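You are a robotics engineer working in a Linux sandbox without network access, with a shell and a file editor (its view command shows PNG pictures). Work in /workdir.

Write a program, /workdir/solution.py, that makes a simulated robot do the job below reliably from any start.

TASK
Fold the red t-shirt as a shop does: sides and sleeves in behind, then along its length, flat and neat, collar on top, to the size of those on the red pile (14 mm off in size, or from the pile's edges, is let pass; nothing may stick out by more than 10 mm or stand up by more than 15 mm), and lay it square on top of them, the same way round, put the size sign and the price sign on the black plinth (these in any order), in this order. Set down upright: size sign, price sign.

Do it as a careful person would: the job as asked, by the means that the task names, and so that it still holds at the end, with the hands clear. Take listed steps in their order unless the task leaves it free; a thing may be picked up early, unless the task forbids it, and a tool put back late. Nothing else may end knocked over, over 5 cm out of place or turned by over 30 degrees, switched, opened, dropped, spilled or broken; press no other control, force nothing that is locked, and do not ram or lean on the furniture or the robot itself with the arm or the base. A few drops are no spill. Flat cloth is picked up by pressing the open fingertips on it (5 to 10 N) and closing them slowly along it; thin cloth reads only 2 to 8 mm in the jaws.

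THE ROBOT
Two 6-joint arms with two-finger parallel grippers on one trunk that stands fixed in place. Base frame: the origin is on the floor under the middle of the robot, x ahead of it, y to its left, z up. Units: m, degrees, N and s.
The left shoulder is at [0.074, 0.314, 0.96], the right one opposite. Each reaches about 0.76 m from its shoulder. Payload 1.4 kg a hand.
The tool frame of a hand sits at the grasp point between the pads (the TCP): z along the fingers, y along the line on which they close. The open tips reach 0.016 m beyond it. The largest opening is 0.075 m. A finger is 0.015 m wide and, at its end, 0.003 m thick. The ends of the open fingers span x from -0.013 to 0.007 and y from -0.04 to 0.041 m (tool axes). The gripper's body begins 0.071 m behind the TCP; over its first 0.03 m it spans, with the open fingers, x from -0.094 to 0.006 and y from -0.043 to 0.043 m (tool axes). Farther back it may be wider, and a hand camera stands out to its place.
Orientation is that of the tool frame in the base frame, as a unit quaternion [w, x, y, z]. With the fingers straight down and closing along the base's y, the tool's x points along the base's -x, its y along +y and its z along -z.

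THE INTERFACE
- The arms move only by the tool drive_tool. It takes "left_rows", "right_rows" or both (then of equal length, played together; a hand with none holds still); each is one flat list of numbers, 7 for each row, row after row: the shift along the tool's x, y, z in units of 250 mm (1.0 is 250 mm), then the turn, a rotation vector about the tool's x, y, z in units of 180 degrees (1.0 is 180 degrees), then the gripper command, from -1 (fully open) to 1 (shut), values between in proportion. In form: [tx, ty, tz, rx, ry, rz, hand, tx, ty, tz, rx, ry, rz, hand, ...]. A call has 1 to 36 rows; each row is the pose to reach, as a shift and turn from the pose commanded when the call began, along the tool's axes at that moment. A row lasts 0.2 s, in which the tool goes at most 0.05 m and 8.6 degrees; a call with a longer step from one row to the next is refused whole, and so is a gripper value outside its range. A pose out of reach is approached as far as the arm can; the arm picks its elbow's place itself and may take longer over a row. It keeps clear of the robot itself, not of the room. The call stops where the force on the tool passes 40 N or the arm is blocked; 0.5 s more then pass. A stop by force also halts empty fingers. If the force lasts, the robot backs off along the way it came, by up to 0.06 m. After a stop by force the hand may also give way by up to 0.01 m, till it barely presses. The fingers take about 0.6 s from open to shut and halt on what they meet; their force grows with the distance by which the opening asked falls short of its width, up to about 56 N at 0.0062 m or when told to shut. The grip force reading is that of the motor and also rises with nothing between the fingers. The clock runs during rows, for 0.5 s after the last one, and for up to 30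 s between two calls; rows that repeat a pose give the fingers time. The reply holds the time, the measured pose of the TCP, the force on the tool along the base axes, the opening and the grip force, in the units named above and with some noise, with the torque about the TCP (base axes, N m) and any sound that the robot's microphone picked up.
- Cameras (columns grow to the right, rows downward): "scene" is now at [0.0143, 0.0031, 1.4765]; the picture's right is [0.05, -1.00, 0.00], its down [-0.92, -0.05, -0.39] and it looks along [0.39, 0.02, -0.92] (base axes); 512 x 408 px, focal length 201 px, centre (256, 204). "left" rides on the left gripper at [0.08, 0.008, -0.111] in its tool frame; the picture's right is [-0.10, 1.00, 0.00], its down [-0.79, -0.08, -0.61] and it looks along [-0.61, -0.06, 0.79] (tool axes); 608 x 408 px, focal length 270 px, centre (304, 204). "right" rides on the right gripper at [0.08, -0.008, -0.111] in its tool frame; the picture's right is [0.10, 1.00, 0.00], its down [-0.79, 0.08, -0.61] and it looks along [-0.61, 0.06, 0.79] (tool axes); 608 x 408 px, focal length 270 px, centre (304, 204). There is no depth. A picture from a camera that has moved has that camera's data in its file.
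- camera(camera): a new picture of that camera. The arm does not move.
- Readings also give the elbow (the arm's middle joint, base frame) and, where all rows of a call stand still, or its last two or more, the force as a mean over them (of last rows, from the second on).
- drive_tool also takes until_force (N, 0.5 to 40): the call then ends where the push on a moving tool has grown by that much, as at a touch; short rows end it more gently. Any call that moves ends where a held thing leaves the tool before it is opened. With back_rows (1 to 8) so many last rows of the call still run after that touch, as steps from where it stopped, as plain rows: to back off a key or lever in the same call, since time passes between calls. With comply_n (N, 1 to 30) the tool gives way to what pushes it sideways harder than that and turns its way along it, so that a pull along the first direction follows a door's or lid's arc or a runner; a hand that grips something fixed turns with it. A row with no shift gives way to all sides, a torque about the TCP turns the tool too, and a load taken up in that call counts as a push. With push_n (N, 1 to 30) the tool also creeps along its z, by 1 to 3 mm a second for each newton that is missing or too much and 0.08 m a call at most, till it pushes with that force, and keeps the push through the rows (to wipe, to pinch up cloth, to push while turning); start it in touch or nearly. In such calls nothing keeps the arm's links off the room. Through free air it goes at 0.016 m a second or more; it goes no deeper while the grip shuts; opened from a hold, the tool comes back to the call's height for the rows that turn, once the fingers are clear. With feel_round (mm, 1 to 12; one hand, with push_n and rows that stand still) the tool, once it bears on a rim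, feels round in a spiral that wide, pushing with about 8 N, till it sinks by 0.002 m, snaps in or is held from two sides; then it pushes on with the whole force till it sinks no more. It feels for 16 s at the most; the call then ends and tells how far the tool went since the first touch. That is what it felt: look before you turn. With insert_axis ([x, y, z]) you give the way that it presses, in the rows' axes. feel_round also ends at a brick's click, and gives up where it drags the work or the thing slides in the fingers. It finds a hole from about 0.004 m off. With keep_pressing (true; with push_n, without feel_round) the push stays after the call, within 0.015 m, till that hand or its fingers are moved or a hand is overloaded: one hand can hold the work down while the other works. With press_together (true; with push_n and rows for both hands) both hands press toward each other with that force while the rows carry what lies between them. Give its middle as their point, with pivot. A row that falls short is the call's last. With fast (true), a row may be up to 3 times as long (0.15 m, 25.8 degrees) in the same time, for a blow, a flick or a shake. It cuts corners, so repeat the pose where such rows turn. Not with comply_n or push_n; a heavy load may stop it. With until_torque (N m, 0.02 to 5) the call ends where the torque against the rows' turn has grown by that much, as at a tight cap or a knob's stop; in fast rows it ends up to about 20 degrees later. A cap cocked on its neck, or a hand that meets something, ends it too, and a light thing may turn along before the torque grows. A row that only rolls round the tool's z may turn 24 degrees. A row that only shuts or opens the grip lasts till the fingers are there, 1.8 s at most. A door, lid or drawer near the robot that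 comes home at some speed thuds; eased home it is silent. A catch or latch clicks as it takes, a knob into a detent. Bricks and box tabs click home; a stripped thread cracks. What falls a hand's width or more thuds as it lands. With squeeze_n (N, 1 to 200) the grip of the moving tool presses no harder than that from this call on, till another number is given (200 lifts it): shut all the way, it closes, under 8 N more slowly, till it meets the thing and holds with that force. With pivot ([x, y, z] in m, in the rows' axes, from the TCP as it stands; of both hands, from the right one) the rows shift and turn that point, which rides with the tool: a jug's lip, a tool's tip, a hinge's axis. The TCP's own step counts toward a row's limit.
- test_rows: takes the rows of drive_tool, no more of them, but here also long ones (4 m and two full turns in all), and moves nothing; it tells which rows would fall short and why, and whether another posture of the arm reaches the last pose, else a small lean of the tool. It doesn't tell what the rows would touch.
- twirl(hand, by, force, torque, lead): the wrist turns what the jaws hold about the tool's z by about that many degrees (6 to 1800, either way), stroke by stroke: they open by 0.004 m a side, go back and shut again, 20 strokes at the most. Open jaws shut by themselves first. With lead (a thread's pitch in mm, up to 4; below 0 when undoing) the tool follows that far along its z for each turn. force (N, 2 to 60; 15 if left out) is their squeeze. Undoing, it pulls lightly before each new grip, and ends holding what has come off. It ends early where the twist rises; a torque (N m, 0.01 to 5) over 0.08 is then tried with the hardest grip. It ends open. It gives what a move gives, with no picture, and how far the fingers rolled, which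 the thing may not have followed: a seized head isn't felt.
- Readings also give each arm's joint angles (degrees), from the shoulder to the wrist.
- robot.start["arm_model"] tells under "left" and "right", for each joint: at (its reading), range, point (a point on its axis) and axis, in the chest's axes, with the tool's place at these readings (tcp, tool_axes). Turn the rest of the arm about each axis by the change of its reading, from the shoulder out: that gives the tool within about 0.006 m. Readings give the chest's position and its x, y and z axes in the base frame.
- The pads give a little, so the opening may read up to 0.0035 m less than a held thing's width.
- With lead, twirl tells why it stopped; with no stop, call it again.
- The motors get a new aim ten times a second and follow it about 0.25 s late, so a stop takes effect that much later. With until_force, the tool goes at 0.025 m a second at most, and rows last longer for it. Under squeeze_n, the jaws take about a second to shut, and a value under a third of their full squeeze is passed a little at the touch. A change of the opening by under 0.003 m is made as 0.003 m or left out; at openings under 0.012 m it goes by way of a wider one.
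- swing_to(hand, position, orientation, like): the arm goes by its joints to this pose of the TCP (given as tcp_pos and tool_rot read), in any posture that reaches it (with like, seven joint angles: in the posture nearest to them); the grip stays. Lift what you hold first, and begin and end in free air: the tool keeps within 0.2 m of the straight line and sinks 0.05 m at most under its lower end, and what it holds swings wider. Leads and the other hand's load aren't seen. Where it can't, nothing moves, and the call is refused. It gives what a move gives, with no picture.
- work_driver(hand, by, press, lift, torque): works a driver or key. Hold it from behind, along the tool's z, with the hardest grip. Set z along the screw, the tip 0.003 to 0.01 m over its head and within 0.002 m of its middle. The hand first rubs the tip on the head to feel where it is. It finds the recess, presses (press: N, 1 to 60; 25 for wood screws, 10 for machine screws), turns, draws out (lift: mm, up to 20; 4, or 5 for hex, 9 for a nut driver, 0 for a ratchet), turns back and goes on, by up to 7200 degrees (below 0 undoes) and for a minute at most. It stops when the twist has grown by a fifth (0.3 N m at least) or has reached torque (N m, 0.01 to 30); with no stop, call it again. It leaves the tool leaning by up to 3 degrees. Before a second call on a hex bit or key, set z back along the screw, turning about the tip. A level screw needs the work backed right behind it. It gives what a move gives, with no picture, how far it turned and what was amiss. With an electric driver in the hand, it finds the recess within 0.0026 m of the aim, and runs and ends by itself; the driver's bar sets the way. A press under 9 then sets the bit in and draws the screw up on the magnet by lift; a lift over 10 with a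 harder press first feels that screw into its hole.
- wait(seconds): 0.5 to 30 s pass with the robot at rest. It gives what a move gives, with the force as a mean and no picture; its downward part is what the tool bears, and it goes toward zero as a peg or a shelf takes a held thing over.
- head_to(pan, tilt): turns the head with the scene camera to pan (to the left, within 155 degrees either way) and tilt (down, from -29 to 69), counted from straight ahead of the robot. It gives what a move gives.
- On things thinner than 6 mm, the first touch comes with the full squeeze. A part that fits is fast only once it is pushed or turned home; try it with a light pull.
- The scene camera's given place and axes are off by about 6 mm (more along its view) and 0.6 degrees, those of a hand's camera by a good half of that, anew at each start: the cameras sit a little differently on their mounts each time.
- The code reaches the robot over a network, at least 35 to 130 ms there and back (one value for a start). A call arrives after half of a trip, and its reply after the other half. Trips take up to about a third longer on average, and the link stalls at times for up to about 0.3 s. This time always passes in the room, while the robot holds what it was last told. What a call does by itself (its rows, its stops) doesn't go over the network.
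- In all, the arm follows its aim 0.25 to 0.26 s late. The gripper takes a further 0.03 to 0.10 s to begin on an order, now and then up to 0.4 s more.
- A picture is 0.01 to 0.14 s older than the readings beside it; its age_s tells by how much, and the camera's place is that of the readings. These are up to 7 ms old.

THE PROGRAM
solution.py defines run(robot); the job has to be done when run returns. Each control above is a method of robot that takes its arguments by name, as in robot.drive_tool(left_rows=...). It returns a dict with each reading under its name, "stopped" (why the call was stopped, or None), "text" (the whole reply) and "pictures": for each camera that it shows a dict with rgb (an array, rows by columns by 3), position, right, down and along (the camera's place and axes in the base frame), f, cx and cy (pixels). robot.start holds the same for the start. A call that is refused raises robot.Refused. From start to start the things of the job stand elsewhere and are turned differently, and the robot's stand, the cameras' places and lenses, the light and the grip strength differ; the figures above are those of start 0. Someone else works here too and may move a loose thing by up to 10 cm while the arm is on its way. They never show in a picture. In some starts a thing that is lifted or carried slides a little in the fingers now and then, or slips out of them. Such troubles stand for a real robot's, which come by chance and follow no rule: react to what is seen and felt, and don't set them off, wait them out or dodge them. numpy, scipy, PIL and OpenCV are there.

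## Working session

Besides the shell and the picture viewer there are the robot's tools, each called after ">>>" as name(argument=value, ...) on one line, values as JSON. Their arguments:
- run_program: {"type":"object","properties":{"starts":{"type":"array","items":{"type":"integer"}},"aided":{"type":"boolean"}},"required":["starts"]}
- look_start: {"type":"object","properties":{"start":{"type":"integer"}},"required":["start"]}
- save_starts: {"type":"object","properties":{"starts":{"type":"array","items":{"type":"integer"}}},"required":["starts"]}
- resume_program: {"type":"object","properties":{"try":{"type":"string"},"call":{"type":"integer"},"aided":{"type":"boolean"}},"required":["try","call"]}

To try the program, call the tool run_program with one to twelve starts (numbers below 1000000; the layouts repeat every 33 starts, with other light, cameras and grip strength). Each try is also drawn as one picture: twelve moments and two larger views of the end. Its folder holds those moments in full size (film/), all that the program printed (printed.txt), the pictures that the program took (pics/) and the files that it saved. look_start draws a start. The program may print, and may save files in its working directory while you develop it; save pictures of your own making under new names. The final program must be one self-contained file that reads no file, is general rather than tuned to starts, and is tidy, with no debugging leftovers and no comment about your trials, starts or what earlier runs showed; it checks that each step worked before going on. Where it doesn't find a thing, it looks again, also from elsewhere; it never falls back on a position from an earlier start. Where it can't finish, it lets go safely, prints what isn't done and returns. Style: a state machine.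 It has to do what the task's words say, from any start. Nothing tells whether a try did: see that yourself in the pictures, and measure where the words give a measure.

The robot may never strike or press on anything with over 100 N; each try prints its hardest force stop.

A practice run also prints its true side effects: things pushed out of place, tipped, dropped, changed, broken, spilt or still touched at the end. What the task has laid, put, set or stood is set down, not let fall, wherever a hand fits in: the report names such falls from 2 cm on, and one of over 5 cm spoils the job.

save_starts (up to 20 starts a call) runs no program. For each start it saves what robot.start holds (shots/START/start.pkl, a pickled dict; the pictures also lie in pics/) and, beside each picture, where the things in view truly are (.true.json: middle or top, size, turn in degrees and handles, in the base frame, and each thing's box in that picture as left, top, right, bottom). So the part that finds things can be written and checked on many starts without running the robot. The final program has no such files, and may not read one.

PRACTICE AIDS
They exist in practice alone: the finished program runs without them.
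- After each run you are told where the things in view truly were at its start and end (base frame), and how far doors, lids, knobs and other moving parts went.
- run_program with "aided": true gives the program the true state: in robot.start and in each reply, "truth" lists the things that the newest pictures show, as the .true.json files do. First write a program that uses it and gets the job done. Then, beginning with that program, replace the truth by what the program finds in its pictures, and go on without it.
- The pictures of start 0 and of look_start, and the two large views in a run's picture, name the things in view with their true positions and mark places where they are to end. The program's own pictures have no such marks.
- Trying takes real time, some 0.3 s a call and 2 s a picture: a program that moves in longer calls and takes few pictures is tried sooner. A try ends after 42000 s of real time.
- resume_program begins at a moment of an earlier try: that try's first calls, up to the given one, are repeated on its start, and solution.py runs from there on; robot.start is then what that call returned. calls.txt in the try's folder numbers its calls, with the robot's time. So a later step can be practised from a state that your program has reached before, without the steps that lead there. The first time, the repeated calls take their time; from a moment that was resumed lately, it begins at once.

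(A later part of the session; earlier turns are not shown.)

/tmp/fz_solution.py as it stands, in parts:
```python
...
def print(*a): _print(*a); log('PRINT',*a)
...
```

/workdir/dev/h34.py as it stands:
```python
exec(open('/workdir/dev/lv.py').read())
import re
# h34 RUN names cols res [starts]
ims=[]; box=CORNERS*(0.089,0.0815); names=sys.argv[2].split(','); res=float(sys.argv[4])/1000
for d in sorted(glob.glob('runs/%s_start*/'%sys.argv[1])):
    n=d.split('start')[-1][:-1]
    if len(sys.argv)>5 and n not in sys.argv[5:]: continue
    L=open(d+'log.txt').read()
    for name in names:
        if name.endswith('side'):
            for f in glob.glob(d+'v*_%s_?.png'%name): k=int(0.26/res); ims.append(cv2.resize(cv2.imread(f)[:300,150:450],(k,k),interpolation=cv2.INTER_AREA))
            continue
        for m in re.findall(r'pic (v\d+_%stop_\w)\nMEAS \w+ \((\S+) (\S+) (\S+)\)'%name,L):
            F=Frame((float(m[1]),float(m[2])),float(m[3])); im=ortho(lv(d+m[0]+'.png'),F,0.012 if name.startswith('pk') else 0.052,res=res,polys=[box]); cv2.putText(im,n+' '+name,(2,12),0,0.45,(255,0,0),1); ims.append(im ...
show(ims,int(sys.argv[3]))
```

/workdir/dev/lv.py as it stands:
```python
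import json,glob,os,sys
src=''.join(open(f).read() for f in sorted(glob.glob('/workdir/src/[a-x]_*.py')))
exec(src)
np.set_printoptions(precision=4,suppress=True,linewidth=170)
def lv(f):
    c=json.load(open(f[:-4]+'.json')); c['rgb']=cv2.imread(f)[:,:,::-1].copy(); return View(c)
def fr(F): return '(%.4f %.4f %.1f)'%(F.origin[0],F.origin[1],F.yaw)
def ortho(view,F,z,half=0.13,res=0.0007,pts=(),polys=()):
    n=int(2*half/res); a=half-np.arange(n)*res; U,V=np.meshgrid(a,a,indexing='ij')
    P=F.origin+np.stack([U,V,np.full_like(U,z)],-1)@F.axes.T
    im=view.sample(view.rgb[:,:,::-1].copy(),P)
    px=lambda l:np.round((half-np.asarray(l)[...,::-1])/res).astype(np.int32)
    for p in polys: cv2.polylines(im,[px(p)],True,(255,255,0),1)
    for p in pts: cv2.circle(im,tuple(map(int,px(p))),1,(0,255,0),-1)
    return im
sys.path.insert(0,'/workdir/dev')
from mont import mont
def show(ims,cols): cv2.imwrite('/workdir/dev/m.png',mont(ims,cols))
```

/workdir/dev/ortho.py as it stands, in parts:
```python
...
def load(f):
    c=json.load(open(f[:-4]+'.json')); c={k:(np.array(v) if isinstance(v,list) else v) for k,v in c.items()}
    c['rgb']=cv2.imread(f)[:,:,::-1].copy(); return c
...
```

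```bash
cd /workdir; cat src/b_view2.py src/d_arms.py src/f_signs.py
```

```text
SIGN_SIZE = vec(0.052, 0.026, 0.042)
SIGN_NAMES = ("size sign", "price sign")  # the white one and the yellow one
CORNERS = np.array([(-1, 1), (1, 1), (1, -1), (-1, -1)])
SIGN_FOOT = CORNERS * SIGN_SIZE[:2] / 2
PLINTH, PLINTH_TOP = CORNERS * (0.035, 0.092), 0.015
MID_TABLE = CORNERS * (0.22, 0.5) + (0.55, 0)


def tints(view, table):
    """How blue, how warm and how light each pixel is, next to the wood of the table."""
    rgb = cv2.GaussianBlur(view.rgb.astype(np.float32), (0, 0), 0.6) + 4
    wood = (inside(view.ground(0), table) > 0) & ~view.red_mask()
    if wood.sum() < 2000:
        raise Failed("the table is not in view")
    wood &= rgb[..., 1] > 0.6 * np.percentile(rgb[wood, 1], 90)
    return [tint / np.median(tint[wood]) for tint in (rgb[..., 2] / rgb[..., 1], rgb[..., 0] / rgb[..., 1], rgb[..., 1])]


def find_table(view):
    """The outline of the table top, a little inside its edges."""
    blue, warm, light = tints(view, MID_TABLE)
    wood = (np.abs(blue - 1) < 0.07) & (np.abs(warm - 1) < 0.05) & (light > 0.5)
    labels, count = ndimage.label(ndimage.binary_opening(wood, np.ones((5, 5))))
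    if not count:
        raise Failed("the table is not in view")
    top = ndimage.binary_erosion(labels == np.bincount(labels[labels > 0]).argmax())
    return hull(cv2.boxPoints(cv2.minAreaRect(view.ground(0)[top, :2].astype(np.float32))).astype(float))


def find_plinth(view, table):
    dark = (tints(view, table)[2] < 0.45) & ~view.red_mask() & (inside(view.ground(0), table) > 0)
    score, frame = match_outline(view, dark, PLINTH, PLINTH_TOP / 2, range(-30, 31, 3))
    if score < 0.6:
        raise Failed("the black plinth is not in view")
    return frame


def sign_block(frame, base=0.0):
    return Block(frame, SIGN_FOOT, base + SIGN_SIZE[2], base)


def fit_sign(view, table, plinth, name, size):
    """The misfit and the place of the box of this size, on the table or on the plinth, that looks most like the sign."""
    blue, _, light = tints(view, table)
    white = name == SIGN_NAMES[0]
    if white:
        cloth = ndimage.binary_dilation(ndimage.binary_fill_holes(view.red_mask()))
        wood = ((np.abs(blue - 1) < 0.08) & (light > 0.5) & ~cloth) + np.float32(1e-6)
        gloss = cv2.blur(blue * wood, (81, 81)) / cv2.blur(wood, (81, 81))
        strength = np.clip((blue - gloss - 0.02) / 0.14, 0, 1) * np.clip((light - 0.45) / 0.2, 0, 1) * ~cloth
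    else:
        strength = np.clip((0.9 - blue) / 0.3, 0, 1) * np.clip((light - 0.3) / 0.2, 0, 1)
    strength *= inside(view.ground(0), table) > 0
    labels, _ = ndimage.label(ndimage.binary_opening(strength > 0.6, np.ones((3, 3))))
    places = view.ground(0.6 * size[2])

    def drawn(pose, base, pixels, seen):
        """The sign as it would look; the sides of the white one take on more or less of the tint of the wood."""
        frame = Frame(pose[:2], pose[2] * 1000)
        faces = [view.project(np.array([frame.at(*corner, base + z) for corner in CORNERS * size[:2] / 2]))
                 for z in (0, size[2])]
        blur = 2 * (pixels[0, 1, 0] - pixels[0, 0, 0])
        whole, lid = (np.clip(0.5 + inside(pixels, hull(p)) / blur, 0, 1) for p in (np.vstack(faces), faces[1]))
        sides = whole - lid
        return lid + sides * (np.clip((sides * (seen - lid)).sum() / ((sides**2).sum() + 1), 0, 1) if white else 1)

    best = (0.25, None)
    for label, box in enumerate(ndimage.find_objects(labels), 1):
        blob = places[labels == label, :2]
        if not 0.025 < np.ptp(blob, axis=0).max() < 0.15:
            continue
        base = PLINTH_TOP * (inside(plinth.local(blob.mean(0)), PLINTH) > 0)
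        margin = (box[0].stop - box[0].start + box[1].stop - box[1].start) // 5 + 2
        step = margin // 8 + 1
        window = tuple(slice(max(s.start - margin, 0), s.stop + margin, step) for s in box)
        pixels, seen = view.pixels()[window], cv2.blur(strength, (2 * step - 1,) * 2)[window]
        for yaw in (0, 0.06, 0.12):
            fit = optimize.least_squares(lambda pose: (drawn(pose, base, pixels, seen) - seen).ravel(),
                                         np.r_[blob.mean(0), yaw], x_scale=0.01, max_nfev=40)
            shape = drawn(fit.x, base, pixels, seen)
            misfit = 2 * fit.cost / (shape**2).sum().clip(1)
            if misfit < best[0] and shape[1:-1, 1:-1].sum() > 0.97 * shape.sum():
                best = (misfit, sign_block(Frame(fit.x[:2], wrap(fit.x[2] * 1000, 180)), base))
    return best


def find_sign(view, table, plinth, name):
    """A sign; its frame is in its middle and heads along it."""
    sign = fit_sign(view, table, plinth, name, SIGN_SIZE)[1]
    if sign is None:
        raise Failed(f"the {name} is not in view, or not upright")
    return sign


def stands_upright(view, table, plinth, name):
    """Whether a close view shows the sign on its foot rather than on its end or its face."""
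    upright, *tipped = (fit_sign(view, table, plinth, name, SIGN_SIZE[order])[0]
                        for order in ([0, 1, 2], [2, 1, 0], [0, 2, 1]))
    return upright < 2.5 * min(tipped)

# ---------------------------------------------------------------- arms

ROW_SECONDS, ROW_SHIFT, ROW_TURN, MAX_ROWS = 0.2, 0.045, 7.5, 36
PARK = vec(65, 15, 85, 78, 0, 0)


class Arms:
    """Moves the fingertips in the calibrated frame."""

    def __init__(self, robot):
        self.robot = robot
        self.calibration = Calibration()
        self.reading = robot.wait(seconds=0.5)
        self.aim = {hand: self.read_pose(hand) for hand in HANDS}
        self.opening = {hand: self.width(hand) for hand in HANDS}

    def read_pose(self, hand):
        w, x, y, z = self.reading[hand + "_tool_rot"]
        return np.array(self.reading[hand + "_tcp_pos"], float), Rotation.from_quat([x, y, z, w]).as_matrix()

    def width(self, hand):
        return self.reading[hand + "_gripper_width"]

    def tip(self, hand, pose=None):
        """Where the fingertips are, and the tool's attitude."""
        pos, rot = self.calibration.to_true(hand, *(pose or self.read_pose(hand)))
        return pos + rot @ TIP, rot

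    def target(self, hand):
        """Where the fingertips were last sent."""
        return self.tip(hand, self.aim[hand])

    def shot(self, camera):
        view = View(self.robot.camera(camera=camera)["pictures"][camera])
        return camera, view, None if camera == "scene" else self.read_pose(camera)

    def look(self, camera):
        return self.calibration.view(*self.shot(camera))

    def turn_head(self, pan, tilt):
        self.reading = self.robot.head_to(pan=pan, tilt=tilt)

    def play(self, rows, **options):
        """Plays each hand's rows of (position, attitude, opening), given as the readings count them."""
        for first in range(0, len(next(iter(rows.values()))), MAX_ROWS):
            arguments = {}
            for hand, own in rows.items():
                part, (start, axes) = own[first:first + MAX_ROWS], self.aim[hand]
                arguments[hand + "_rows"] = np.concatenate(
                    [np.r_[(pos - start) @ axes / 0.25, log_turn(axes.T @ rot) / np.pi,
                           np.clip(1 - 2 * opening / FULL_OPEN, -1, 1)] for pos, rot, opening in part]).tolist()
                self.aim[hand], self.opening[hand] = part[-1][:2], part[-1][2]
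            self.reading = self.robot.drive_tool(**arguments, **options)
            if self.reading["stopped"] or not all(self.arrived(hand) for hand in rows):
                self.aim.update({hand: self.read_pose(hand) for hand in rows})
                return False
        return True

    def arrived(self, hand):
        """Whether the hand is near its aim, after some time to catch up."""
        for _ in range(3):
            (pos, rot), (aim, axes) = self.read_pose(hand), self.aim[hand]
            if np.linalg.norm(pos - aim) < 0.045 and np.linalg.norm(log_turn(rot.T @ axes)) < 0.25:
                return True
            self.reading = self.robot.wait(seconds=0.5)
        return False

    def follow(self, paths, opening=None, speed=0.15, **options):
        """Takes each hand's fingertips straight through poses of (tip, attitude); the opening changes on the way."""
        stations = {hand: [self.aim[hand]] + [self.calibration.to_read(hand, tip - rot @ TIP, rot) for tip, rot in path]
                    for hand, path in paths.items()}
        legs = {hand: [(pos, rot, to - pos, log_turn(rot.T @ to_rot)) for (pos, rot), (to, to_rot) in zip(own, own[1:])]
                for hand, own in stations.items()}
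        counts = np.ceil(np.max([[max(np.linalg.norm(shift) / min(speed * ROW_SECONDS, ROW_SHIFT),
                                      np.degrees(np.linalg.norm(twist)) / ROW_TURN, 1) for _, _, shift, twist in own]
                                 for own in legs.values()], axis=0))
        rows = {}
        for hand, own in legs.items():
            poses = [(pos + shift * f, rot @ exp_turn(twist * f))
                     for (pos, rot, shift, twist), count in zip(own, counts) for f in np.arange(1, count + 1) / count]
            first = self.opening[hand]
            openings = np.linspace(first, first if opening is None else opening, len(poses) + 1)[1:]
            rows[hand] = [(*pose, width) for pose, width in zip(poses, openings)]
        return self.play(rows, **options)

    def move(self, hand, tip, rot=None, **options):
        return self.follow({hand: [(tip, self.target(hand)[1] if rot is None else rot)]}, **options)

    def shift(self, steps, **options):
        """Moves each hand by its step, leaning it where the arm is too short."""
        paths = {}
        for hand, step in steps.items():
            tip, rot = self.target(hand)
            tips = [tip + step * f for f in np.linspace(0, 1, int(np.linalg.norm(step) / 0.03) + 2)[1:]]
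            paths[hand] = [(t, lean_to_reach(hand, t, rot)) for t in tips]
        longest = max(map(len, paths.values()))
        return self.follow({hand: path + path[-1:] * (longest - len(path)) for hand, path in paths.items()}, **options)

    def trim(self, hand, tip, within=0.0015, **options):
        """Takes out what the soft joints fall short of `tip`."""
        for _ in range(3):
            miss = tip - self.tip(hand)[0]
            if np.linalg.norm(miss) < within:
                break
            self.move(hand, self.target(hand)[0] + np.clip(miss, -0.006, 0.006), **options)

    def catch_up(self, hands):
        """Brings fingertips that trail on the table to their aim: goes beyond it by as much, and back."""
        paths = {}
        for hand in hands:
            aim, rot = self.target(hand)
            beyond = aim + np.clip(aim - self.tip(hand)[0], -0.025, 0.025) * (1, 1, 0)
            paths[hand] = [(beyond, lean_to_reach(hand, beyond, rot, slack=0.008))] * 3 + [(aim, rot)]
        return self.follow(paths, speed=0.07)

    def bear_down(self, hands, force):
        """Presses on the table with about this force, which follows from how far the soft arm gives."""
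        for _ in range(3):
            steps = {}
            for hand in hands:
                tip, aim = self.tip(hand)[0], self.target(hand)[0]
                stiffness = np.interp(np.linalg.norm((tip - arm_base(hand))[:2]), (0.35, 0.6), (2300, 900))
                steps[hand] = np.clip(tip[2] - aim[2] - force / stiffness, -0.005, 0.005)
            if max(map(abs, steps.values())) < 0.0015:
                break
            self.follow({hand: [(self.target(hand)[0] + step * UP, self.target(hand)[1])]
                         for hand, step in steps.items()})

    def grip(self, hands, opening, rows=1, **options):
        return self.play({hand: [(*self.aim[hand], opening)] * rows for hand in hands}, **options)

    def height(self, hand):
        return self.tip(hand)[0][2] - TABLE

    def rise(self, hands, height, **options):
        """Lifts the fingertips to `height` over the table."""
        return self.shift({hand: UP * max(height - self.height(hand), 0) for hand in hands}, **options)

    def swing(self, hand, joints, opening=None):
        """Goes to a posture by the joints, keeping above the things on the table."""
        start = Posture(hand, *self.aim[hand]).joints
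        ends = [self.aim[hand][0][2], forward(hand, joints)[0][2]]
        for count in range(2, 200):
            fractions = np.linspace(0, 1, count)
            poses = []
            for f in (fractions + 0.5 - 0.5 * np.cos(np.pi * fractions)) / 2:
                posture = start + (joints - start) * f
                while forward(hand, posture)[0][2] < min(min(ends) + 0.1 * np.sin(np.pi * f), TABLE + 0.16) - 0.002:
                    posture[1] -= 0.25
                poses.append(forward(hand, posture))
            if all(np.linalg.norm(a[0] - b[0]) < ROW_SHIFT and np.degrees(np.linalg.norm(log_turn(a[1].T @ b[1])))
                   < ROW_TURN for a, b in zip(poses, poses[1:])):
                break
        opening = self.opening[hand] if opening is None else opening
        if not self.play({hand: [(*pose, opening) for pose in poses[1:]]}):
            raise Failed(f"the {hand} arm was stopped on its way")

    def travel(self, hand, tip, rot, opening=None):
        posture = Posture(hand, *self.calibration.to_read(hand, tip - rot @ TIP, rot))
        if not posture.reachable(0.005, JOINT_RANGES):
            raise Failed(f"the {hand} hand can't reach {np.round(tip, 2)}")
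        self.swing(hand, posture.joints, opening)

    def park(self, hand):
        """Takes the hand aside. There it hangs free, so it shows whether the robot has the same aim as the program."""
        for _ in range(3):
            self.swing(hand, PARK * (SIGN[hand], 1, 1, 1, 1, 1))
            if np.linalg.norm(self.read_pose(hand)[0] - self.aim[hand][0]) < 0.008:
                break
            self.aim[hand] = self.read_pose(hand)


# ---------------------------------------------------------------- handling the signs

SIGN_GRIP, SIGN_CARRY, SIGN_HOVER = 0.013, 0.018, 0.08  # heights: of the fingertips at it, of it when carried, over it
SIGN_SQUEEZE, FULL_SQUEEZE = 30, 200


class SignGrip:
    """A grip from above, with the hand turned by `heading` against the sign and leaning ahead by `tilt`."""

    def __init__(self, hand, heading, tilt):
        self.hand, self.heading, self.tilt = hand, heading, tilt
        self.span = SIGN_SIZE[0] if heading % 180 else SIGN_SIZE[1]
        self.opening = min(self.span + 0.03, FULL_OPEN)

    def pose(self, frame, height):
        rot = attitude(frame.yaw + self.heading, self.tilt)
        return frame.at(0, 0, height + SIGN_GRIP + 0.008) + 0.008 * rot[:, 2], rot

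    def possible(self, frame, height, blocks):
        """Whether the hand can be at a sign there, with its fingers and its camera clear of the blocks."""
        tip, rot = self.pose(frame, height)
        return reachable(self.hand, tip, rot, 0.016) and keeps_clear(tip, rot, self.opening, blocks)

    def hover(self, frame, base):
        tip, rot = self.pose(frame, base + SIGN_HOVER - SIGN_GRIP)
        return tip, lean_to_reach(self.hand, tip, rot, most=30)


def sign_route(grip, sign, goal, table, blocks):
    """Frames and heights for a low way round the blocks; low, so that a sign that slips does not fall far."""
    hand, start = grip.hand, sign.frame

    def unwound(frame):
        radial = bearing(frame.origin - arm_base(hand))
        return Frame(frame.origin, radial + wrap(frame.yaw + grip.heading - radial) - grip.heading)

    start, end = unwound(start), unwound(goal.frame)
    middle = start.towards(end, 0.5)
    detours = sorted(itertools.product(np.arange(-0.15, 0.16, 0.05), repeat=2), key=np.linalg.norm)
    for step in detours:
        via = Frame(middle.origin[:2] + step, middle.yaw)
        route = []
        for frame in start.way_to(via) + via.way_to(end)[1:]:
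            foot = hull(frame.world(SIGN_FOOT))
            near = [block.top for block in blocks if gap(foot, block.outline) < 0.045]
            height = SIGN_CARRY + max([0] + [top for top in near if top <= PLINTH_TOP])
            if (inside(foot, table).min() < 0.01 or not grip.possible(frame, height, blocks)
                    or any(block.top > PLINTH_TOP and gap(foot, block.outline) < 0.008 for block in blocks)):
                break
            route.append((frame, height))
        else:
            return route
    return None


def plan_sign(hand, sign, goals, table, blocks):
    """The easiest grip with which the hand can bring the sign to one of the goals, that goal, and the route."""
    grips = [SignGrip(hand, heading, tilt) for heading in (0, 90, 180, 270) for tilt in range(0, 46, 5)]
    for grip in sorted(grips, key=lambda grip: grip.tilt + (22 if grip.heading % 180 else 0)):
        if grip.possible(sign.frame, sign.base, blocks):
            for goal in [goal for goal in goals if grip.possible(goal.frame, goal.base, blocks)][:4]:
                route = sign_route(grip, sign, goal, table, blocks)
                if route:
                    return grip, goal, route
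    raise Failed(f"the {hand} hand has no way to move the sign")


def move_sign(arms, sign, grip, goal, route):
    """From over the sign: takes it, carries it along the route and sets it down."""
    hand = grip.hand
    tip, rot = grip.pose(sign.frame, sign.base)
    arms.move(hand, tip + 0.04 * UP, rot, opening=grip.opening, speed=0.08)
    arms.trim(hand, tip + 0.04 * UP, 0.003)
    if not arms.shift({hand: -0.04 * UP}, speed=0.06):
        raise Failed("the hand was stopped on its way down to the sign")
    arms.grip([hand], 0, 6, squeeze_n=SIGN_SQUEEZE)
    if abs(arms.width(hand) - grip.span) > 0.006:
        raise Failed("the fingers did not catch the sign")
    held = arms.tip(hand)[0] - tip
    path = [grip.pose(frame, height + held[2]) for frame, height in route]
    arms.move(hand, *path[0], speed=0.05)
    arms.trim(hand, path[0][0], 0.003)
    droop = arms.target(hand)[0][2] - arms.tip(hand)[0][2]
    if (not arms.follow({hand: [(tip + droop * UP, rot) for tip, rot in path[1:]]}, speed=0.12)
            or abs(arms.width(hand) - grip.span) > 0.006):
        raise Failed("the sign did not come along")
    for most in (SIGN_CARRY + 0.003, 0.004, 0.004):
        left = arms.tip(hand)[0][2] - grip.pose(goal.frame, goal.base + held[2])[0][2]
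        if left < 0.0015:
            break
        arms.shift({hand: -min(left + 0.001, most) * UP}, speed=0.03)
    arms.follow({hand: [arms.target(hand)] * 4}, opening=grip.opening, squeeze_n=FULL_SQUEEZE)
    arms.rise([hand], goal.base + SIGN_HOVER, speed=0.08)
```

```bash
cd /workdir; cat dev/b.sh dev/e26.py dev/e29.py dev/dbg.py; cat dev/fz.sh dev/g.sh
```

```text
#!/bin/sh
cd /workdir; cat src/[a-x]_*.py dev/dbg.py "$@" > solution.py; python3 -m py_compile solution.py && echo built
def setup(job):
    def laid(j):
        if not getattr(j,'judged',0): j.judged=1; measure(j.arms,j.pile,'laid',z=0.045,side=False); truths('end')
    def fin(j):
        if j.judged==1: j.judged=2; measure(j.arms,j.pile,'final',z=0.045); truths('end')
    BEFORE['return_pile']=laid; BEFORE['place_signs']=fin
    BEFORE['stack']=lambda j: measure(j.arms,j.shirt,'pk',hand='left',side=False)
_pd=pat_down
def top(arms,tag):
    arms.shot('scene'); log('TOP',tag,TRUTH.get('red t-shirt',{}).get('top_z'))
def pat_down(arms,pile):
    top(arms,'laid')
    for p in ((0.003, 0.058),(-0.048, 0.058),(0.047, 0.05),(-0.048,0.04),(-0.022,0.05)):
        _pd(arms,pile,[p]); top(arms,str(p))
def setup(job):
    def laid(j):
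        if not getattr(j,'judged',0): j.judged=1; log('BEYOND',getattr(j,'beyond',None)); measure(j.arms,j.pile,'laid',z=0.045,side=False); truths('end')
    def fin(j):
        if j.judged==1: j.judged=2; measure(j.arms,j.pile,'final',z=0.045); truths('end')
    BEFORE['return_pile']=laid; BEFORE['place_signs']=fin
    BEFORE['stack']=lambda j: measure(j.arms,j.shirt,'pk',hand='left',side=False)

# ======== development aids
import time, json, os, glob, traceback
np.set_printoptions(precision=4,suppress=True,linewidth=170)
T0=time.time()
LOG=open('log.txt','w',buffering=1)
def log(*a): LOG.write(' '.join(str(x) for x in a)+'\n')
_print=print
def print(*a): _print(*a); log('PRINT',*a)
_play=Arms.play
NC=[0]; TEXT=[]; LT=[0]; TRUTH={}
class Spy:
    def __init__(s,r): s.r=r
    def __getattr__(s,k):
        f=getattr(s.r,k)
        if k in('start','Refused'): return f
        def g(**kw):
            NC[0]+=1; r=f(**kw); LT[0]=r.get('t',LT[0])
            for t in r.get('truth') or []:
                n=t['name']+('' if 'folded' not in t['name'] else 'T' if t['centre'][2]>0.76 else 'B'); TRUTH[n]=t
            if k=='drive_tool': TEXT.append(r['text'])
            return r
        return g
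_init=Arms.__init__
def init(self,robot): _init(self,Spy(robot))
Arms.__init__=init
def play(self,rows,**o):
    TEXT.clear(); ok=_play(self,rows,**o); l=self.reading
    extra=[x[:250] for x in '\n'.join(TEXT).split('\n') if x and not x.startswith(('left_','right_','chest','head','t:','left joints','right joints'))]
    for hand,rr in rows.items():
        want=rr[-1][0]; tip,R=self.tip(hand)
        log(f"  #{NC[0]} t={l['t']} {hand[0]} n={len(rr)} tip={((tip-UP*TABLE)*1000).round(1)} d={((self.read_pose(hand)[0]-want)*1000).round(0)} z={R[:,2].round(2)} F={l[hand+'_force']} w={l[hand+'_gripper_width']*1000:.1f} gf={l[hand+'_finger_force']} wall={time.time()-T0:.0f}",o or '',extra or '','' if ok else 'NOTOK')
    return ok
Arms.play=play
NS=[0]; STATE=['']
def snap(arms,cam,name):
    v=arms.calibration.view(*arms.shot(cam)); keep(v,cam,name); return v
def keep(v,cam,name):
    NS[0]+=1; f='v%02d_%s_%s'%(NS[0],name,cam[0]); cv2.imwrite(f+'.png',v.rgb[:,:,::-1])
    json.dump(dict(position=v.origin.tolist(),right=v.axes[:,0].tolist(),down=v.axes[:,1].tolist(),along=v.axes[:,2].tolist(),f=v.focal,cx=v.centre[0]+.5,cy=v.centre[1]+.5),open(f+'.json','w'))
    log('  pic',f)
Arms.look=lambda self,cam: snap(self,cam,STATE[0])
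def fr(F): return '(%.4f %.4f %.1f)'%(F.origin[0],F.origin[1],F.yaw)
def number(): return int(os.getcwd().split('start')[-1])
def counter():
    try: k=int(open('/workdir/dev/counter').read())
    except Exception: k=0
    open('/workdir/dev/counter','w').write(str(k+1)); return k
def profile(view,shirt,name):
    l=shirt.local(view.lift(view.cloth_edges(),0.005)); out=[]
    for s in (1,-1):
        row=[]
        for u in (0.02,0.07,0.12,0.17,0.22,0.27,0.31):
            m=(np.abs(l[:,0]-u)<0.012)&(l[:,1]*s>0.04)&(l[:,1]*s<0.16)
            row.append(np.median(l[m,1]*s)*1000 if m.sum()>2 else np.nan)
        out.append(row)
    out=np.array(out); f=lambda r:' '.join('%4.0f'%x for x in r)
    log('  PROF %-14s'%name,'L',f(out[0]),'| R',f(out[1]),'| W',f(out.sum(0)))
def overhead(arms,hand,point,dist=0.33):
    best=None
    for yaw in range(-120,121,15):
      for tilt in range(-10,46,5):
        rot=attitude(yaw,tilt); ray=rot@unit(vec(-0.42,0,0.9)); cam=point-ray*dist; pos=cam-rot@HAND_CAMERA
        P=Posture(hand,pos,rot)
        if P.reachable(0.022) and np.all(np.abs(P.joints)<(135,107,163,79,70,108)) and (best is None or ray[2]<best[0]): best=(ray[2],pos+rot@TIP,rot)
    arms.travel(hand,best[1],best[2],FULL_OPEN)
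def measure(arms,F,name,hand='right',z=0.0,side=True,dist=0.33):
    overhead(arms,hand,F.at(0,0,z),dist)
    v=snap(arms,hand,name+'top'); l=F.local(v.lift(v.cloth_edges(),z+0.01)); l=l[np.abs(l).max(1)<0.125]
    if len(l)>5: log('MEAS',name,fr(F),'u',np.percentile(l[:,0]*1000,(0.3,99.7)).round(),'v',np.percentile(l[:,1]*1000,(0.3,99.7)).round(),'size',np.diff(np.percentile(l*1000,(0.3,99.7),axis=0),axis=0).round())
    if side:
        a=bearing(F.origin-arm_base(hand)); t=F.at(0,0,z+0.08)-turn("z",a)[:,0]*0.15; arms.travel(hand,t,lean_to_reach(hand,t,attitude(a,45)),FULL_OPEN); snap(arms,hand,name+'side')
    arms.park(hand)
def truths(tag):
    for n,t in TRUTH.items():
        if n=='red t-shirt': log('  TRUE',tag,'shirt',t['centre'],'top',t['top_z'],'own',t['own_corners'][:2],'neck',t['neck'])
        elif 'folded' in n and tag in('line_up','fetch_pile','stack','return_pile','place_signs','end'): log('  TRUE',tag,n[-1],t['centre'],t['yaw'],t['tilt'])
        elif 'sign' in n and tag in('clear_room','place_signs','end'): log('  TRUE',tag,n,t['centre'],t['yaw'],t['tilt'])
def enc(x):
    if isinstance(x,Frame): return dict(F=[*x.origin[:2],x.yaw])
    if isinstance(x,np.ndarray): return dict(A=x.tolist())
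    if isinstance(x,dict): return dict(D={k:enc(v) for k,v in x.items()})
    if isinstance(x,(list,tuple)): return [enc(v) for v in x]
    return x.item() if isinstance(x,np.generic) else x
def dec(x):
    if isinstance(x,list): return [dec(v) for v in x]
    if isinstance(x,dict): return Frame(x['F'][:2],x['F'][2]) if 'F' in x else np.array(x['A']) if 'A' in x else {k:dec(v) for k,v in x['D'].items()}
    return x
SAVED=[]; BEFORE={}; STOP=[None]; FIRST=[None]
class Stop(Exception): pass
def traced(name,f):
    def g(self):
        if FIRST[0]: first=FIRST.pop(); FIRST.append(None); return getattr(self,first)
        STATE[0]=name; a=self.arms
        SAVED.append(dict(t=LT[0],call=NC[0],state=name,job={k:enc(v) for k,v in self.__dict__.items() if k not in('robot','arms','visits')},cal=enc(a.calibration.__dict__),aim=enc(a.aim),opening=a.opening)); json.dump(SAVED,open('states.json','w'))
        log('STATE',name,'call',NC[0],'t',LT[0],'shirt',self.shirt and fr(self.shirt),'pile',self.pile and fr(self.pile))
        if name in BEFORE: BEFORE[name](self)
        if STOP[0]==name: raise Stop()
        try: return f(self)
        except Failed: log(traceback.format_exc(limit=-3)); raise
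        finally: truths(name)
    g.__name__=name; return g
_src=open('/workdir/src/g_job.py').read()
import re as _re
for _n in _re.findall(r'def (\w+)\(self\):',_src[_src.index('--- states'):]):
    if not _n.startswith('find_'): setattr(Job,_n,traced(_n,getattr(Job,_n)))
_fs=Job.find_shirt
def _find_shirt(self,*a,**k):
    v=_fs(self,*a,**k); log('  found',fr(self.shirt)); profile(v,self.shirt,STATE[0]); return v
Job.find_shirt=_find_shirt
_fp=Job.find_package
def _find_package(self):
    want=self.shirt; v=_fp(self); l=self.shirt.local(block_edges(v,self.shirt,PACKAGE,0.024)); log('  package',fr(self.shirt),'want',fr(want),'size',(np.ptp(l,axis=0)*1000).round()); return v
Job.find_package=_find_package
_fsl=find_sleeve
def find_sleeve(view,shirt,sign):
    f=_fsl(view,shirt,sign); log('  sleeve swing %.1f'%(sign*(f.yaw-shirt.yaw))); return f
_ls=Job.locate_sign
def _locate(self,view,name):
    b=_ls(self,view,name); t=TRUTH.get(name); log('  sign',name,fr(b.frame),b.base,t and (((b.frame.origin-t['centre'])[:2]*1000).round(),round(wrap(b.frame.yaw-t['yaw'],180)))); return b
Job.locate_sign=_locate
_ms=move_sign
def move_sign(arms,sign,grip,goal,route):
    log('  MOVE',grip.hand,'heading',grip.heading,'tilt',grip.tilt,fr(sign.frame),'->',fr(goal.frame),len(route)); return _ms(arms,sign,grip,goal,route)
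_pp=plan_push
def plan_push(pile,goal,stances,blocks):
    push,(h,o,p)=r=_pp(pile,goal,stances,blocks); truths('fetch_pile'); log('  PUSH',h,'open %.0f'%(o*1000),'z',p[2][1][:,2].round(2),fr(push.start),'->',fr(push.end),'goal',fr(goal),'offset %.0f'%(push.offset*1000)); return r
def setup(job): pass
def run(robot):
    job=Job(robot); t=robot.start['t']
    if t>1:
        for f in sorted(glob.glob('/workdir/runs/*_start%d/states.json'%number()),reverse=True):
            s=[s for s in json.load(open(f)) if abs(s['t']-t)<0.06]
            if s: break
        s=s[0]; log('resumed',f,s['state']); job.__dict__.update({k:dec(v) for k,v in s['job'].items()}); job.arms.calibration.__dict__.update(dec(s['cal']))
        job.arms.aim={h:tuple(p) for h,p in dec(s['aim']).items()}; job.arms.opening=s['opening']; FIRST[0]=s['state']; NC[0]=s['call']+1
    setup(job)
    try: job.run()
    except Stop: pass
    except Exception: log('CRASH',traceback.format_exc()); _print('CRASH')
    log('END t',LT[0])
def stereo(arms,F,name,hand='right',z=0.045):
    overhead(arms,hand,F.at(0,0,z),0.27); log('STEREO',name,fr(F),z); snap(arms,hand,name+'A')
    t,r=arms.target(hand); d=unit((arm_base(hand)-t)*(1,1,0))
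    arms.move(hand,t+0.05*d); arms.robot.wait(seconds=0.5); snap(arms,hand,name+'B')
    log('TOP',name,TRUTH.get('red t-shirt',{}).get('top_z'),TRUTH.get('red t-shirt',{}).get('centre'))
#!/bin/sh
# fuzzed dry runs: dev/fz.sh first last
cd /workdir; dev/b.sh >/dev/null; cp solution.py /tmp/fz_solution.py
seq $1 $2 | SOL=/tmp/fz_solution.py OMP_NUM_THREADS=1 OPENBLAS_NUM_THREADS=1 xargs -P2 -I{} sh -c 'python3 dev/fake.py {} 1 2>&1 | uniq | cut -c1-130 | tr "\n" ";" > /tmp/fz_{}.txt'
for k in $(seq $1 $2); do grep -vE "^The job is done.;[0-9]+ END t [0-9.]+;$" /tmp/fz_$k.txt; done; true
#!/bin/bash
# g.sh RUN pattern : grep the logs
for s in $(ls -d /workdir/runs/${1}_start* | sed 's/.*start//' | sort -n); do echo "== $s"; grep -E "$2" /workdir/runs/${1}_start$s/log.txt | cut -c1-${3:-170}; done
```

```bash
cd /workdir; cat dev/h46.py; python3 dev/h46.py 2>&1 | tail -30; dev/g.sh 055 'PROF (fold_hem_corner|turn_round|fold_length)|package' 150 | head -60
```

```text
exec(open('/workdir/dev/lv.py').read())
import re,ast
R=[]
for d in sorted(glob.glob('runs/05[4-9]_start*')+glob.glob('runs/06?_start*')):
    if not os.path.exists(d+'/log.txt'): continue
    L=open(d+'/log.txt').read(); i=L.find('STATE return_pile')
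    if i<0 or '2128' in d: continue
    F=r'\((\S+) (\S+) (\S+)\)'; mk=lambda a:Frame((float(a[0]),float(a[1])),float(a[2]))
    for loaded,part,last in ((0,L[:i],re.search('STATE stack.*pile '+F,L)),(1,L[i:],re.search('STATE place_signs.*pile '+F,L))):
        P=re.findall(r'PUSH right open (\d+) z \[(.*?)\] '+F+' -> '+F+'.*offset (\S+)',part)
        for k,p in enumerate(P):
            if k+1==len(P) and not last: continue
            got=mk(P[k+1][2:5]) if k+1<len(P) else mk(last.groups()); a,b=mk(p[2:5]),mk(p[5:8])
            if got.distance(a)<0.003: continue
            m=a.towards(b,0.5); w=2*m.local(b.origin); e=(got.origin-b.origin)[:2]@m.axes[:2,:2]
            R.append((loaded,np.array(p[1].split(),float)@m.axes[:,0],*(w*1000),b.yaw-a.yaw,*(e*1000),got.yaw-b.yaw))
    t=re.findall(r'TRUE \w+ ([TB]) (\[.*?\]) (\S+)',L); o=''
    for n in 'TB':
        q=[x for x in t if x[0]==n]
        if q: o+=' %s %.0f mm %.0f deg'%(n,1000*np.linalg.norm(np.subtract(ast.literal_eval(q[0][1]),ast.literal_eval(q[-1][1]))),float(q[-1][2])-float(q[0][2]))
    h=re.search('STATE fetch_pile.*pile '+F,L)
    if last: print(d[-4:],len(P),((mk(last.groups()).origin-mk(h.groups()).origin)[:2]*1000).round(),round(float(last[3])-float(h[3])),end=' | ')
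R=np.array(R); print()
for ld in (0,1):
    r=R[(R[:,0]==ld)&(R[:,3]*(1-2*ld)>60)]; A=np.c_[np.ones(len(r)),r[:,1],r[:,2],r[:,4]]
    for k,n in ((5,'ahead'),(6,'aside'),(7,'yaw')):
        c=np.linalg.lstsq(A,r[:,k],rcond=None)[0]; print(ld,len(r),n,'const,lean,ahead,turn',c.round(2),'mean %.1f sd %.1f -> %.1f'%(r[:,k].mean(),r[:,k].std(),(r[:,k]-A@c).std()))
/workdir/dev/h46.py:10: SyntaxWarning: invalid escape sequence '\S'
  P=re.findall(r'PUSH right open (\d+) z \[(.*?)\] '+F+' -> '+F+'.*offset (\S+)',part)
2112 1 [-4.  4.] -7 | 2114 2 [-1. -2.] 0 | 2117 2 [ 8. -6.] 1 | 2120 4 [10. -8.] 1 | 2125 2 [-11.  -2.] 5 | 2131 15 [13. 16.] -8 | 2135 6 [-22.  -9.] 3 | 2138 3 [-5.  2.] 1 | 2139 1 [-14.   7.] -3 | 2144 1 [8. 2.] 1 | 2146 2 [-1. -3.] -2 | 2148 2 [15.  2.] 2 | 2149 1 [22.  3.] 4 | 2151 2 [16.  1.] 1 | 2152 2 [ 2. -1.] 7 | 2154 2 [8. 0.] -9 | 2161 5 [-7. 11.] 10 | 2164 7 [ 21. -17.] -20 | 2175 3 [ 8. -8.] -5 | 2177 1 [12.  3.] -1 | 
0 52 ahead const,lean,ahead,turn [ 0.83 13.52 -0.34 -0.29] mean 6.5 sd 10.0 -> 5.8
0 52 aside const,lean,ahead,turn [-2.69 -5.36 -0.06  0.05] mean -3.6 sd 3.4 -> 2.9
0 52 yaw const,lean,ahead,turn [ 3.11 -5.99 -0.11  0.15] mean 2.6 sd 4.0 -> 2.9
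1 42 ahead const,lean,ahead,turn [ 3.8   5.79 -0.52  0.25] mean -0.0 sd 10.8 -> 6.6
1 42 aside const,lean,ahead,turn [-0.77 -0.19  0.04 -0.06] mean -0.2 sd 3.5 -> 3.4
1 42 yaw const,lean,ahead,turn [ 1.36 -4.02  0.02  0.07] mean -0.3 sd 3.9 -> 3.7
== 2146
  PROF fold_hem_corner L  129  131  132  133  nan  nan  125 | R  133  132  132  133  nan  nan  126 | W  262  263  265  266  nan  nan  251
  PROF fold_hem_corner L   74   76   75   74   74   74   75 | R  134  135  136  137  nan  nan  128 | W  208  211  211  211  nan  nan  203
  PROF turn_round     L   72   75   74   74   75   75   73 | R   71   74   74   75   74   73   74 | W  143  149  148  149  149  148  147
  PROF turn_round     L   64   74   76   75   76   77   75 | R   63   77   79   77   75   74   75 | W  127  151  154  152  152  150  151
  PROF turn_round     L   67   74   75   75   75   75   73 | R   62   80   77   76   74   73   73 | W  129  153  152  150  149  148  146
  PROF fold_length    L   67   73   76   75   75   75   74 | R   62   80   77   76   74   74   73 | W  129  153  152  150  149  149  146
  package (0.5320 -0.0059 -2.2) want (0.5243 -0.0097 -4.6) size [169. 161.]
  package (0.4095 0.0684 -4.2) want (0.4000 0.0700 0.0) size [167. 163.]
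  package (0.4093 0.0682 -4.1) want (0.4095 0.0684 -4.2) size [167. 163.]
== 2148
  PROF fold_hem_corner L  133  133  134  134  nan  nan  129 | R  134  134  133  133  nan  nan  129 | W  268  268  267  267  nan  nan  258
  PROF fold_hem_corner L   67   73   71   70   73   74   74 | R  134  134  133  132  nan  nan  123 | W  201  207  203  203  nan  nan  197
  PROF turn_round     L   69   74   72   73   72   69   66 | R   64   70   72   73   72   74   71 | W  134  144  143  146  144  142  137
  PROF turn_round     L   62   75   77   76   75   74   71 | R   57   66   72   74   74   72   71 | W  119  142  149  150  149  145  142
  PROF turn_round     L   64   73   74   74   72   72   70 | R   66   72   74   73   73   70   67 | W  130  145  148  147  145  142  137
  PROF fold_length    L   65   73   74   74   73   72   70 | R   55   72   74   73   73   70   67 | W  120  145  148  147  145  142  137
  package (0.5351 -0.0146 -4.3) want (0.5244 -0.0115 -5.4) size [162. 158.]
  package (0.4048 0.0728 -0.3) want (0.4000 0.0700 0.0) size [161. 160.]
  package (0.4045 0.0727 -0.4) want (0.4048 0.0728 -0.3) size [162. 160.]
== 2149
  PROF fold_hem_corner L  133  133  133  132  nan  nan  128 | R  133  133  133  133  nan  nan  129 | W  266  266  266  266  nan  nan  257
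  PROF fold_hem_corner L   67   72   72   73   74   74   75 | R  133  133  131  130  nan  nan  124 | W  200  205  204  204  nan  nan  199
  PROF turn_round     L   64   70   71   73   73   72   71 | R   68   73   73   74   72   72   73 | W  132  143  144  147  145  144  145
  PROF turn_round     L   62   69   73   76   75   75   73 | R   62   74   77   74   73   70   73 | W  124  143  150  150  149  145  146
  PROF turn_round     L   67   72   75   74   72   71   68 | R   68   70   74   74   73   73   74 | W  135  143  148  148  146  144  143
  PROF fold_length    L   66   72   74   74   72   70   68 | R   69   70   74   73   73   73   74 | W  135  143  148  147  146  144  143
  package (0.5305 0.0117 -4.3) want (0.5242 0.0173 -3.2) size [167. 158.]
  package (0.4095 0.0763 0.6) want (0.4000 0.0700 0.0) size [166. 159.]
  package (0.4096 0.0762 0.3) want (0.4095 0.0763 0.6) size [166. 159.]
== 2151
  PROF fold_hem_corner L  132  133  133  134  nan  nan  127 | R  134  134  133  133  nan  nan  124 | W  266  266  267  267  nan  nan  250
  PROF fold_hem_corner L   76   74   74   75   75   75   74 | R  134  134  135  135  nan  nan  130 | W  210  209  209  210  nan  nan  204
  PROF turn_round     L   71   70   73   74   75   75   73 | R   70   74   74   75   74   74   76 | W  141  145  147  149  148  149  149
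  PROF turn_round     L   72   74   76   76   77   77   76 | R   64   75   76   76   75   73   77 | W  136  148  152  151  152  150  153
  PROF turn_round     L   71   72   75   74   75   75   73 | R   73   76   76   75   74   73   75 | W  144  149  151  149  149  148  148
  PROF fold_length    L   70   72   74   74   75   75   73 | R   73   76   76   75   74   73   74 | W  144  148  150  149  149  148  148
  package (0.5341 -0.0059 -4.4) want (0.5244 -0.0080 -5.2) size [173. 158.]
  package (0.4081 0.0700 -1.7) want (0.4000 0.0700 0.0) size [171. 160.]
  package (0.4082 0.0700 -1.8) want (0.4081 0.0700 -1.7) size [171. 161.]
== 2152
  PROF fold_hem_corner L  132  133  133  133  nan  nan  129 | R  132  133  133  133  nan  nan  129 | W  264  265  266  266  nan  nan  258
  PROF fold_hem_corner L   76   77   74   73   74   74   74 | R  134  134  134  133  nan  nan  124 | W  210  212  208  206  nan  nan  199
  PROF turn_round     L   70   73   71   73   73   72   71 | R   65   69   72   73   73   73   74 | W  135  141  143  146  145  144  145
  PROF turn_round     L   68   75   76   76   76   76   72 | R   58   67   73   73   74   72   75 | W  126  142  149  150  150  147  147
  PROF turn_round     L   65   72   74   74   73   72   70 | R   59   69   73   73   73   74   74 | W  124  142  147  147  146  146  144
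  PROF fold_length    L   65   71   74   73   74   72   70 | R   59   70   73   73   73   73   74 | W  124  141  147  147  146  145  144
  package (0.5309 -0.0120 -5.8) want (0.5243 -0.0057 -4.0) size [171. 154.]
  package (0.4090 0.0732 0.5) want (0.4000 0.0700 0.0) size [168. 156.]
  package (0.4092 0.0731 0.5) want (0.4090 0.0732 0.5) size [168. 156.]
== 2154
  PROF fold_hem_corner L  132  133  133  133  nan  nan  129 | R  134  133  132  133  nan  nan  125 | W  266  266  265  266  nan  nan  255
  PROF fold_hem_corner L   69   74   72   73   73   73   73 | R  134  133  132  131  nan  nan  126 | W  203  207  204  204  nan  nan  199
  PROF turn_round     L   57   66   69   73   74   74   72 | R   71   80   78   73   69   72   75 | W  128  145  147  146  143  146  147
  PROF turn_round     L   57   65   71   75   76   77   74 | R   65   81   79   75   73   74   74 | W  122  146  150  150  149  151  148
  PROF turn_round     L   63   71   74   73   73   72   68 | R   61   75   74   73   72   74   74 | W  124  145  148  147  145  145  142
  PROF fold_length    L   63   71   73   74   73   72   68 | R   61   75   75   73   72   74   74 | W  124  146  148  147  145  145  142
  package (0.5363 -0.0031 -3.0) want (0.5242 -0.0052 -3.3) size [168. 152.]
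  package (0.4079 0.0727 -0.9) want (0.4000 0.0700 0.0) size [168. 153.]
  package (0.4079 0.0726 -1.0) want (0.4079 0.0727 -0.9) size [168. 153.]
```

```bash
cd /workdir; dev/g.sh 055 'MEAS (laid|final)|BEYOND' 150 | paste - - - - | cut -c1-260; grep "TRUE end shirt" runs/055_start2148/log.txt | tail -1; ls shots | head -3; python3 - <<'E'
import json,glob
f=sorted(glob.glob('/workdir/shots/*/pics/*scene*.true.json'))[0]
for t in json.load(open(f)):
    if 'shirt' in t['name']: print(t)
E
```

```text
== 2146	BEYOND [0.0048 0.0002]	MEAS laid (0.4621 -0.1217 8.6) u [-100.   78.] v [-82.  78.] size [[177. 160.]]	MEAS final (0.4892 -0.4277 -5.3) u [-91.  81.] v [-77.  86.] size [[172. 163.]]
== 2148	BEYOND [ 0.0029 -0.0045]	MEAS laid (0.5316 -0.1208 9.0) u [-107.   79.] v [-77.  81.] size [[186. 158.]]	MEAS final (0.5750 -0.3519 6.3) u [-108.   71.] v [-78.  82.] size [[179. 160.]]
== 2149	BEYOND [0.003  0.0003]	MEAS laid (0.5671 -0.1255 7.6) u [-107.   96.] v [-83.  75.] size [[204. 158.]]	MEAS final (0.6023 -0.2690 14.0) u [-105.   91.] v [-83.  92.] size [[196. 175.]]
== 2151	BEYOND [ 0.0046 -0.0009]	MEAS laid (0.5372 -0.1210 7.7) u [-105.   81.] v [-82.  78.] size [[186. 160.]]	MEAS final (0.5932 -0.3985 10.6) u [-100.   75.] v [-81.  95.] size [[175. 176.]]
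== 2152	BEYOND [ 0.0046 -0.0041]	MEAS laid (0.5432 -0.1217 8.7) u [-106.   81.] v [-77.  80.] size [[186. 156.]]	MEAS final (0.5795 -0.3683 -4.2) u [-100.   85.] v [-73.  83.] size [[185. 156.]]
== 2154	BEYOND [ 0.0059 -0.0023]	MEAS laid (0.5178 -0.1230 6.4) u [-105.   83.] v [-77.  82.] size [[188. 159.]]	MEAS final (0.5668 -0.3849 9.1) u [-96.  84.] v [-77.  88.] size [[180. 165.]]
== 2161	BEYOND [ 0.0028 -0.0008]	MEAS laid (0.5610 -0.1186 7.4) u [-110.   79.] v [-83.  82.] size [[189. 164.]]	MEAS final (0.5871 -0.4055 -25.5) u [-113.   75.] v [-86.  80.] size [[188. 166.]]
== 2164	BEYOND [ 0.0075 -0.0019]	MEAS laid (0.4879 -0.1197 6.7) u [-106.   81.] v [-80.  86.] size [[187. 166.]]	MEAS final (0.5772 -0.4784 15.2) u [-97.  77.] v [-79. 100.] size [[174. 179.]]
== 2165	== 2168	BEYOND [ 0.0068 -0.0029]	MEAS laid (0.4534 -0.1236 8.3) u [-98.  79.] v [-73.  86.] size [[177. 159.]]
== 2175	BEYOND [0.0057 0.0025]	MEAS laid (0.4709 -0.1129 4.6) u [-104.   80.] v [-79.  82.] size [[184. 161.]]	MEAS final (0.5117 -0.4339 -3.5) u [-101.   78.] v [-80.  86.] size [[179. 166.]]
== 2177	BEYOND [0.0055 0.0015]	MEAS laid (0.4901 -0.1188 8.3) u [-109.   77.] v [-77.  79.] size [[186. 157.]]	MEAS final (0.5220 -0.2307 12.3) u [-119.   70.] v [-78.  81.] size [[189. 159.]]
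  TRUE end shirt [0.573, -0.344, 0.791] top 0.811 own [[0.643, -0.332, 0.79], [0.64, -0.36, 0.791]] neck [0.658, -0.343, 0.782]
0
1
10Traceback (most recent call last):
  File "<stdin>", line 4, in <module>
TypeError: string indices must be integers, not 'str'
```

```bash
cd /workdir; python3 - <<'E'
import json,glob
f=sorted(glob.glob('/workdir/shots/0/pics/*scene*.true.json'))[0]
d=json.load(open(f))
print(json.dumps(d)[:2500])
E
python3 dev/h41.py 055; cat dev/h41.py; python3 dev/h34.py 055 pk,laid,final 6 0.9
```

```text
{"time_s": 0.0, "things": [{"name": "red t-shirt", "centre": [0.572, 0.029, 0.742], "corners": [[0.392, -0.109, 0.742], [0.663, -0.179, 0.743], [0.655, 0.24, 0.743], [0.387, 0.16, 0.745]], "top_z": 0.749, "own_corners": [[0.392, -0.109, 0.742], [0.387, 0.16, 0.745], [0.655, 0.24, 0.743], [0.663, -0.179, 0.743]], "lies_open": 1.0, "neck": [0.732, 0.032, 0.742], "box": [210, 126, 299, 193]}, {"name": "size sign", "centre": [0.403, 0.256, 0.761], "size": [0.052, 0.026, 0.042], "yaw": -17.0, "tilt": 0, "foot_top_z": [0.74, 0.782], "box": [192, 177, 206, 193]}, {"name": "black plinth", "top": [0.415, -0.34, 0.755], "size": [0.184, 0.07], "yaw": -90.0}, {"name": "price sign", "centre": [0.531, 0.432, 0.761], "size": [0.052, 0.026, 0.042], "yaw": -111.0, "tilt": 0, "foot_top_z": [0.74, 0.782], "box": [155, 151, 172, 165]}, {"name": "folded red t-shirt", "centre": [0.573, -0.278, 0.77], "size": [0.163, 0.178, 0.02], "yaw": -105.0, "tilt": 0, "foot_top_z": [0.76, 0.78], "box": [309, 150, 343, 173]}, {"name": "folded red t-shirt", "centre": [0.57, -0.282, 0.75], "size": [0.163, 0.178, 0.02], "yaw": -108.0, "tilt": 0, "foot_top_z": [0.738, 0.762], "box": [306, 150, 338, 176]}]}
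2146 off [-1. -0.] centre [-12.   1.] hem [ 58.  15.  60. -28.] neck [74.  2.] rel hem [70. 72.] size [167. 163.] fails 0
2148 off [-7. -3.] centre [-17.   2.] hem [ 54.  11.  46. -17.] neck [69.  0.] rel hem [71. 63.] size [162. 160.] fails 0
2149 off [-3.  8.] centre [-10.   1.] hem [ 64.   7.  60. -22.] neck [73. -5.] rel hem [74. 70.] size [166. 159.] fails 0
2151 off [-5.  1.] centre [-12.  -1.] hem [ 58.  16.  61. -28.] neck [65. -7.] rel hem [70. 73.] size [171. 161.] fails 0
2152 off [-5.  2.] centre [-15.   1.] hem [ 50.   2.  59. -21.] neck [65. -4.] rel hem [65. 74.] size [168. 156.] fails 0
2154 off [-2.  2.] centre [-11.   1.] hem [ 53.  19.  55. -15.] neck [ 77. -14.] rel hem [64. 66.] size [168. 153.] fails 0
2161 off [-8. -7.] centre [-15.   0.] hem [ 57.   6.  51. -15.] neck [71.  4.] rel hem [72. 66.] size [167. 157.] fails 0
2164 off [-14.  -1.] centre [-11.   0.] hem [ 64.  13.  62. -27.] neck [71.  0.] rel hem [75. 73.] size [165. 160.] fails 0
2168 off [12.  3.] centre [-11.   3.] hem [ 51.  16.  61. -30.] neck [ 76. -10.] rel hem [62. 72.] size [171. 162.] fails 0
2175 off [-3.  6.] centre [-11.  -0.] hem [ 62.  16.  64. -31.] neck [69. -1.] rel hem [73. 75.] size [167. 160.] fails 0
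2177 off [ 6. -3.] centre [-12.   4.] hem [ 70.   9.  57. -19.] neck [72. 18.] rel hem [82. 69.] size [163. 164.] fails 0
exec(open('/workdir/dev/lv.py').read())
import re,ast
for d in sorted(glob.glob('runs/%s_start*'%sys.argv[1])):
    L=open(d+'/log.txt').read()
    # offset truth->cal from the open shirt
    m=re.search(r'TRUE survey shirt (\[.*?\]) top \S+ own (\[\[.*?\]\]) neck',L); own=np.array(ast.literal_eval(m[2]))
    s=re.search(r'STATE clear_room call \d+ t \S+ shirt \((\S+) (\S+) (\S+)\)',L); off=np.array([float(s[1]),float(s[2])])-own.mean(0)[:2]
    i=L.find('STATE stack'); 
    if i<0: continue
    m=list(re.finditer(r'TRUE \w+ shirt (\[.*?\]) top (\S+) own (\[\[.*?\]\]) neck (\[.*?\])',L[:i]))[-1]
    s=re.search(r'package \((\S+) (\S+) (\S+)\).*size (.*)',L[i:]); F=Frame((float(s[1]),float(s[2])),float(s[3]))
    own=np.array(ast.literal_eval(m[3])); c=np.array(ast.literal_eval(m[1])); nk=np.array(ast.literal_eval(m[4]))
    loc=lambda p:(F.local(p[...,:2]+off)*1000).round()
    print(d[-4:],'off',(off*1000).round(),'centre',loc(c),'hem',loc(own).ravel(),'neck',loc(nk),'rel hem',(loc(own)-loc(c))[:,0],'size',s[4],'fails',L.count('PRINT stack'))
```

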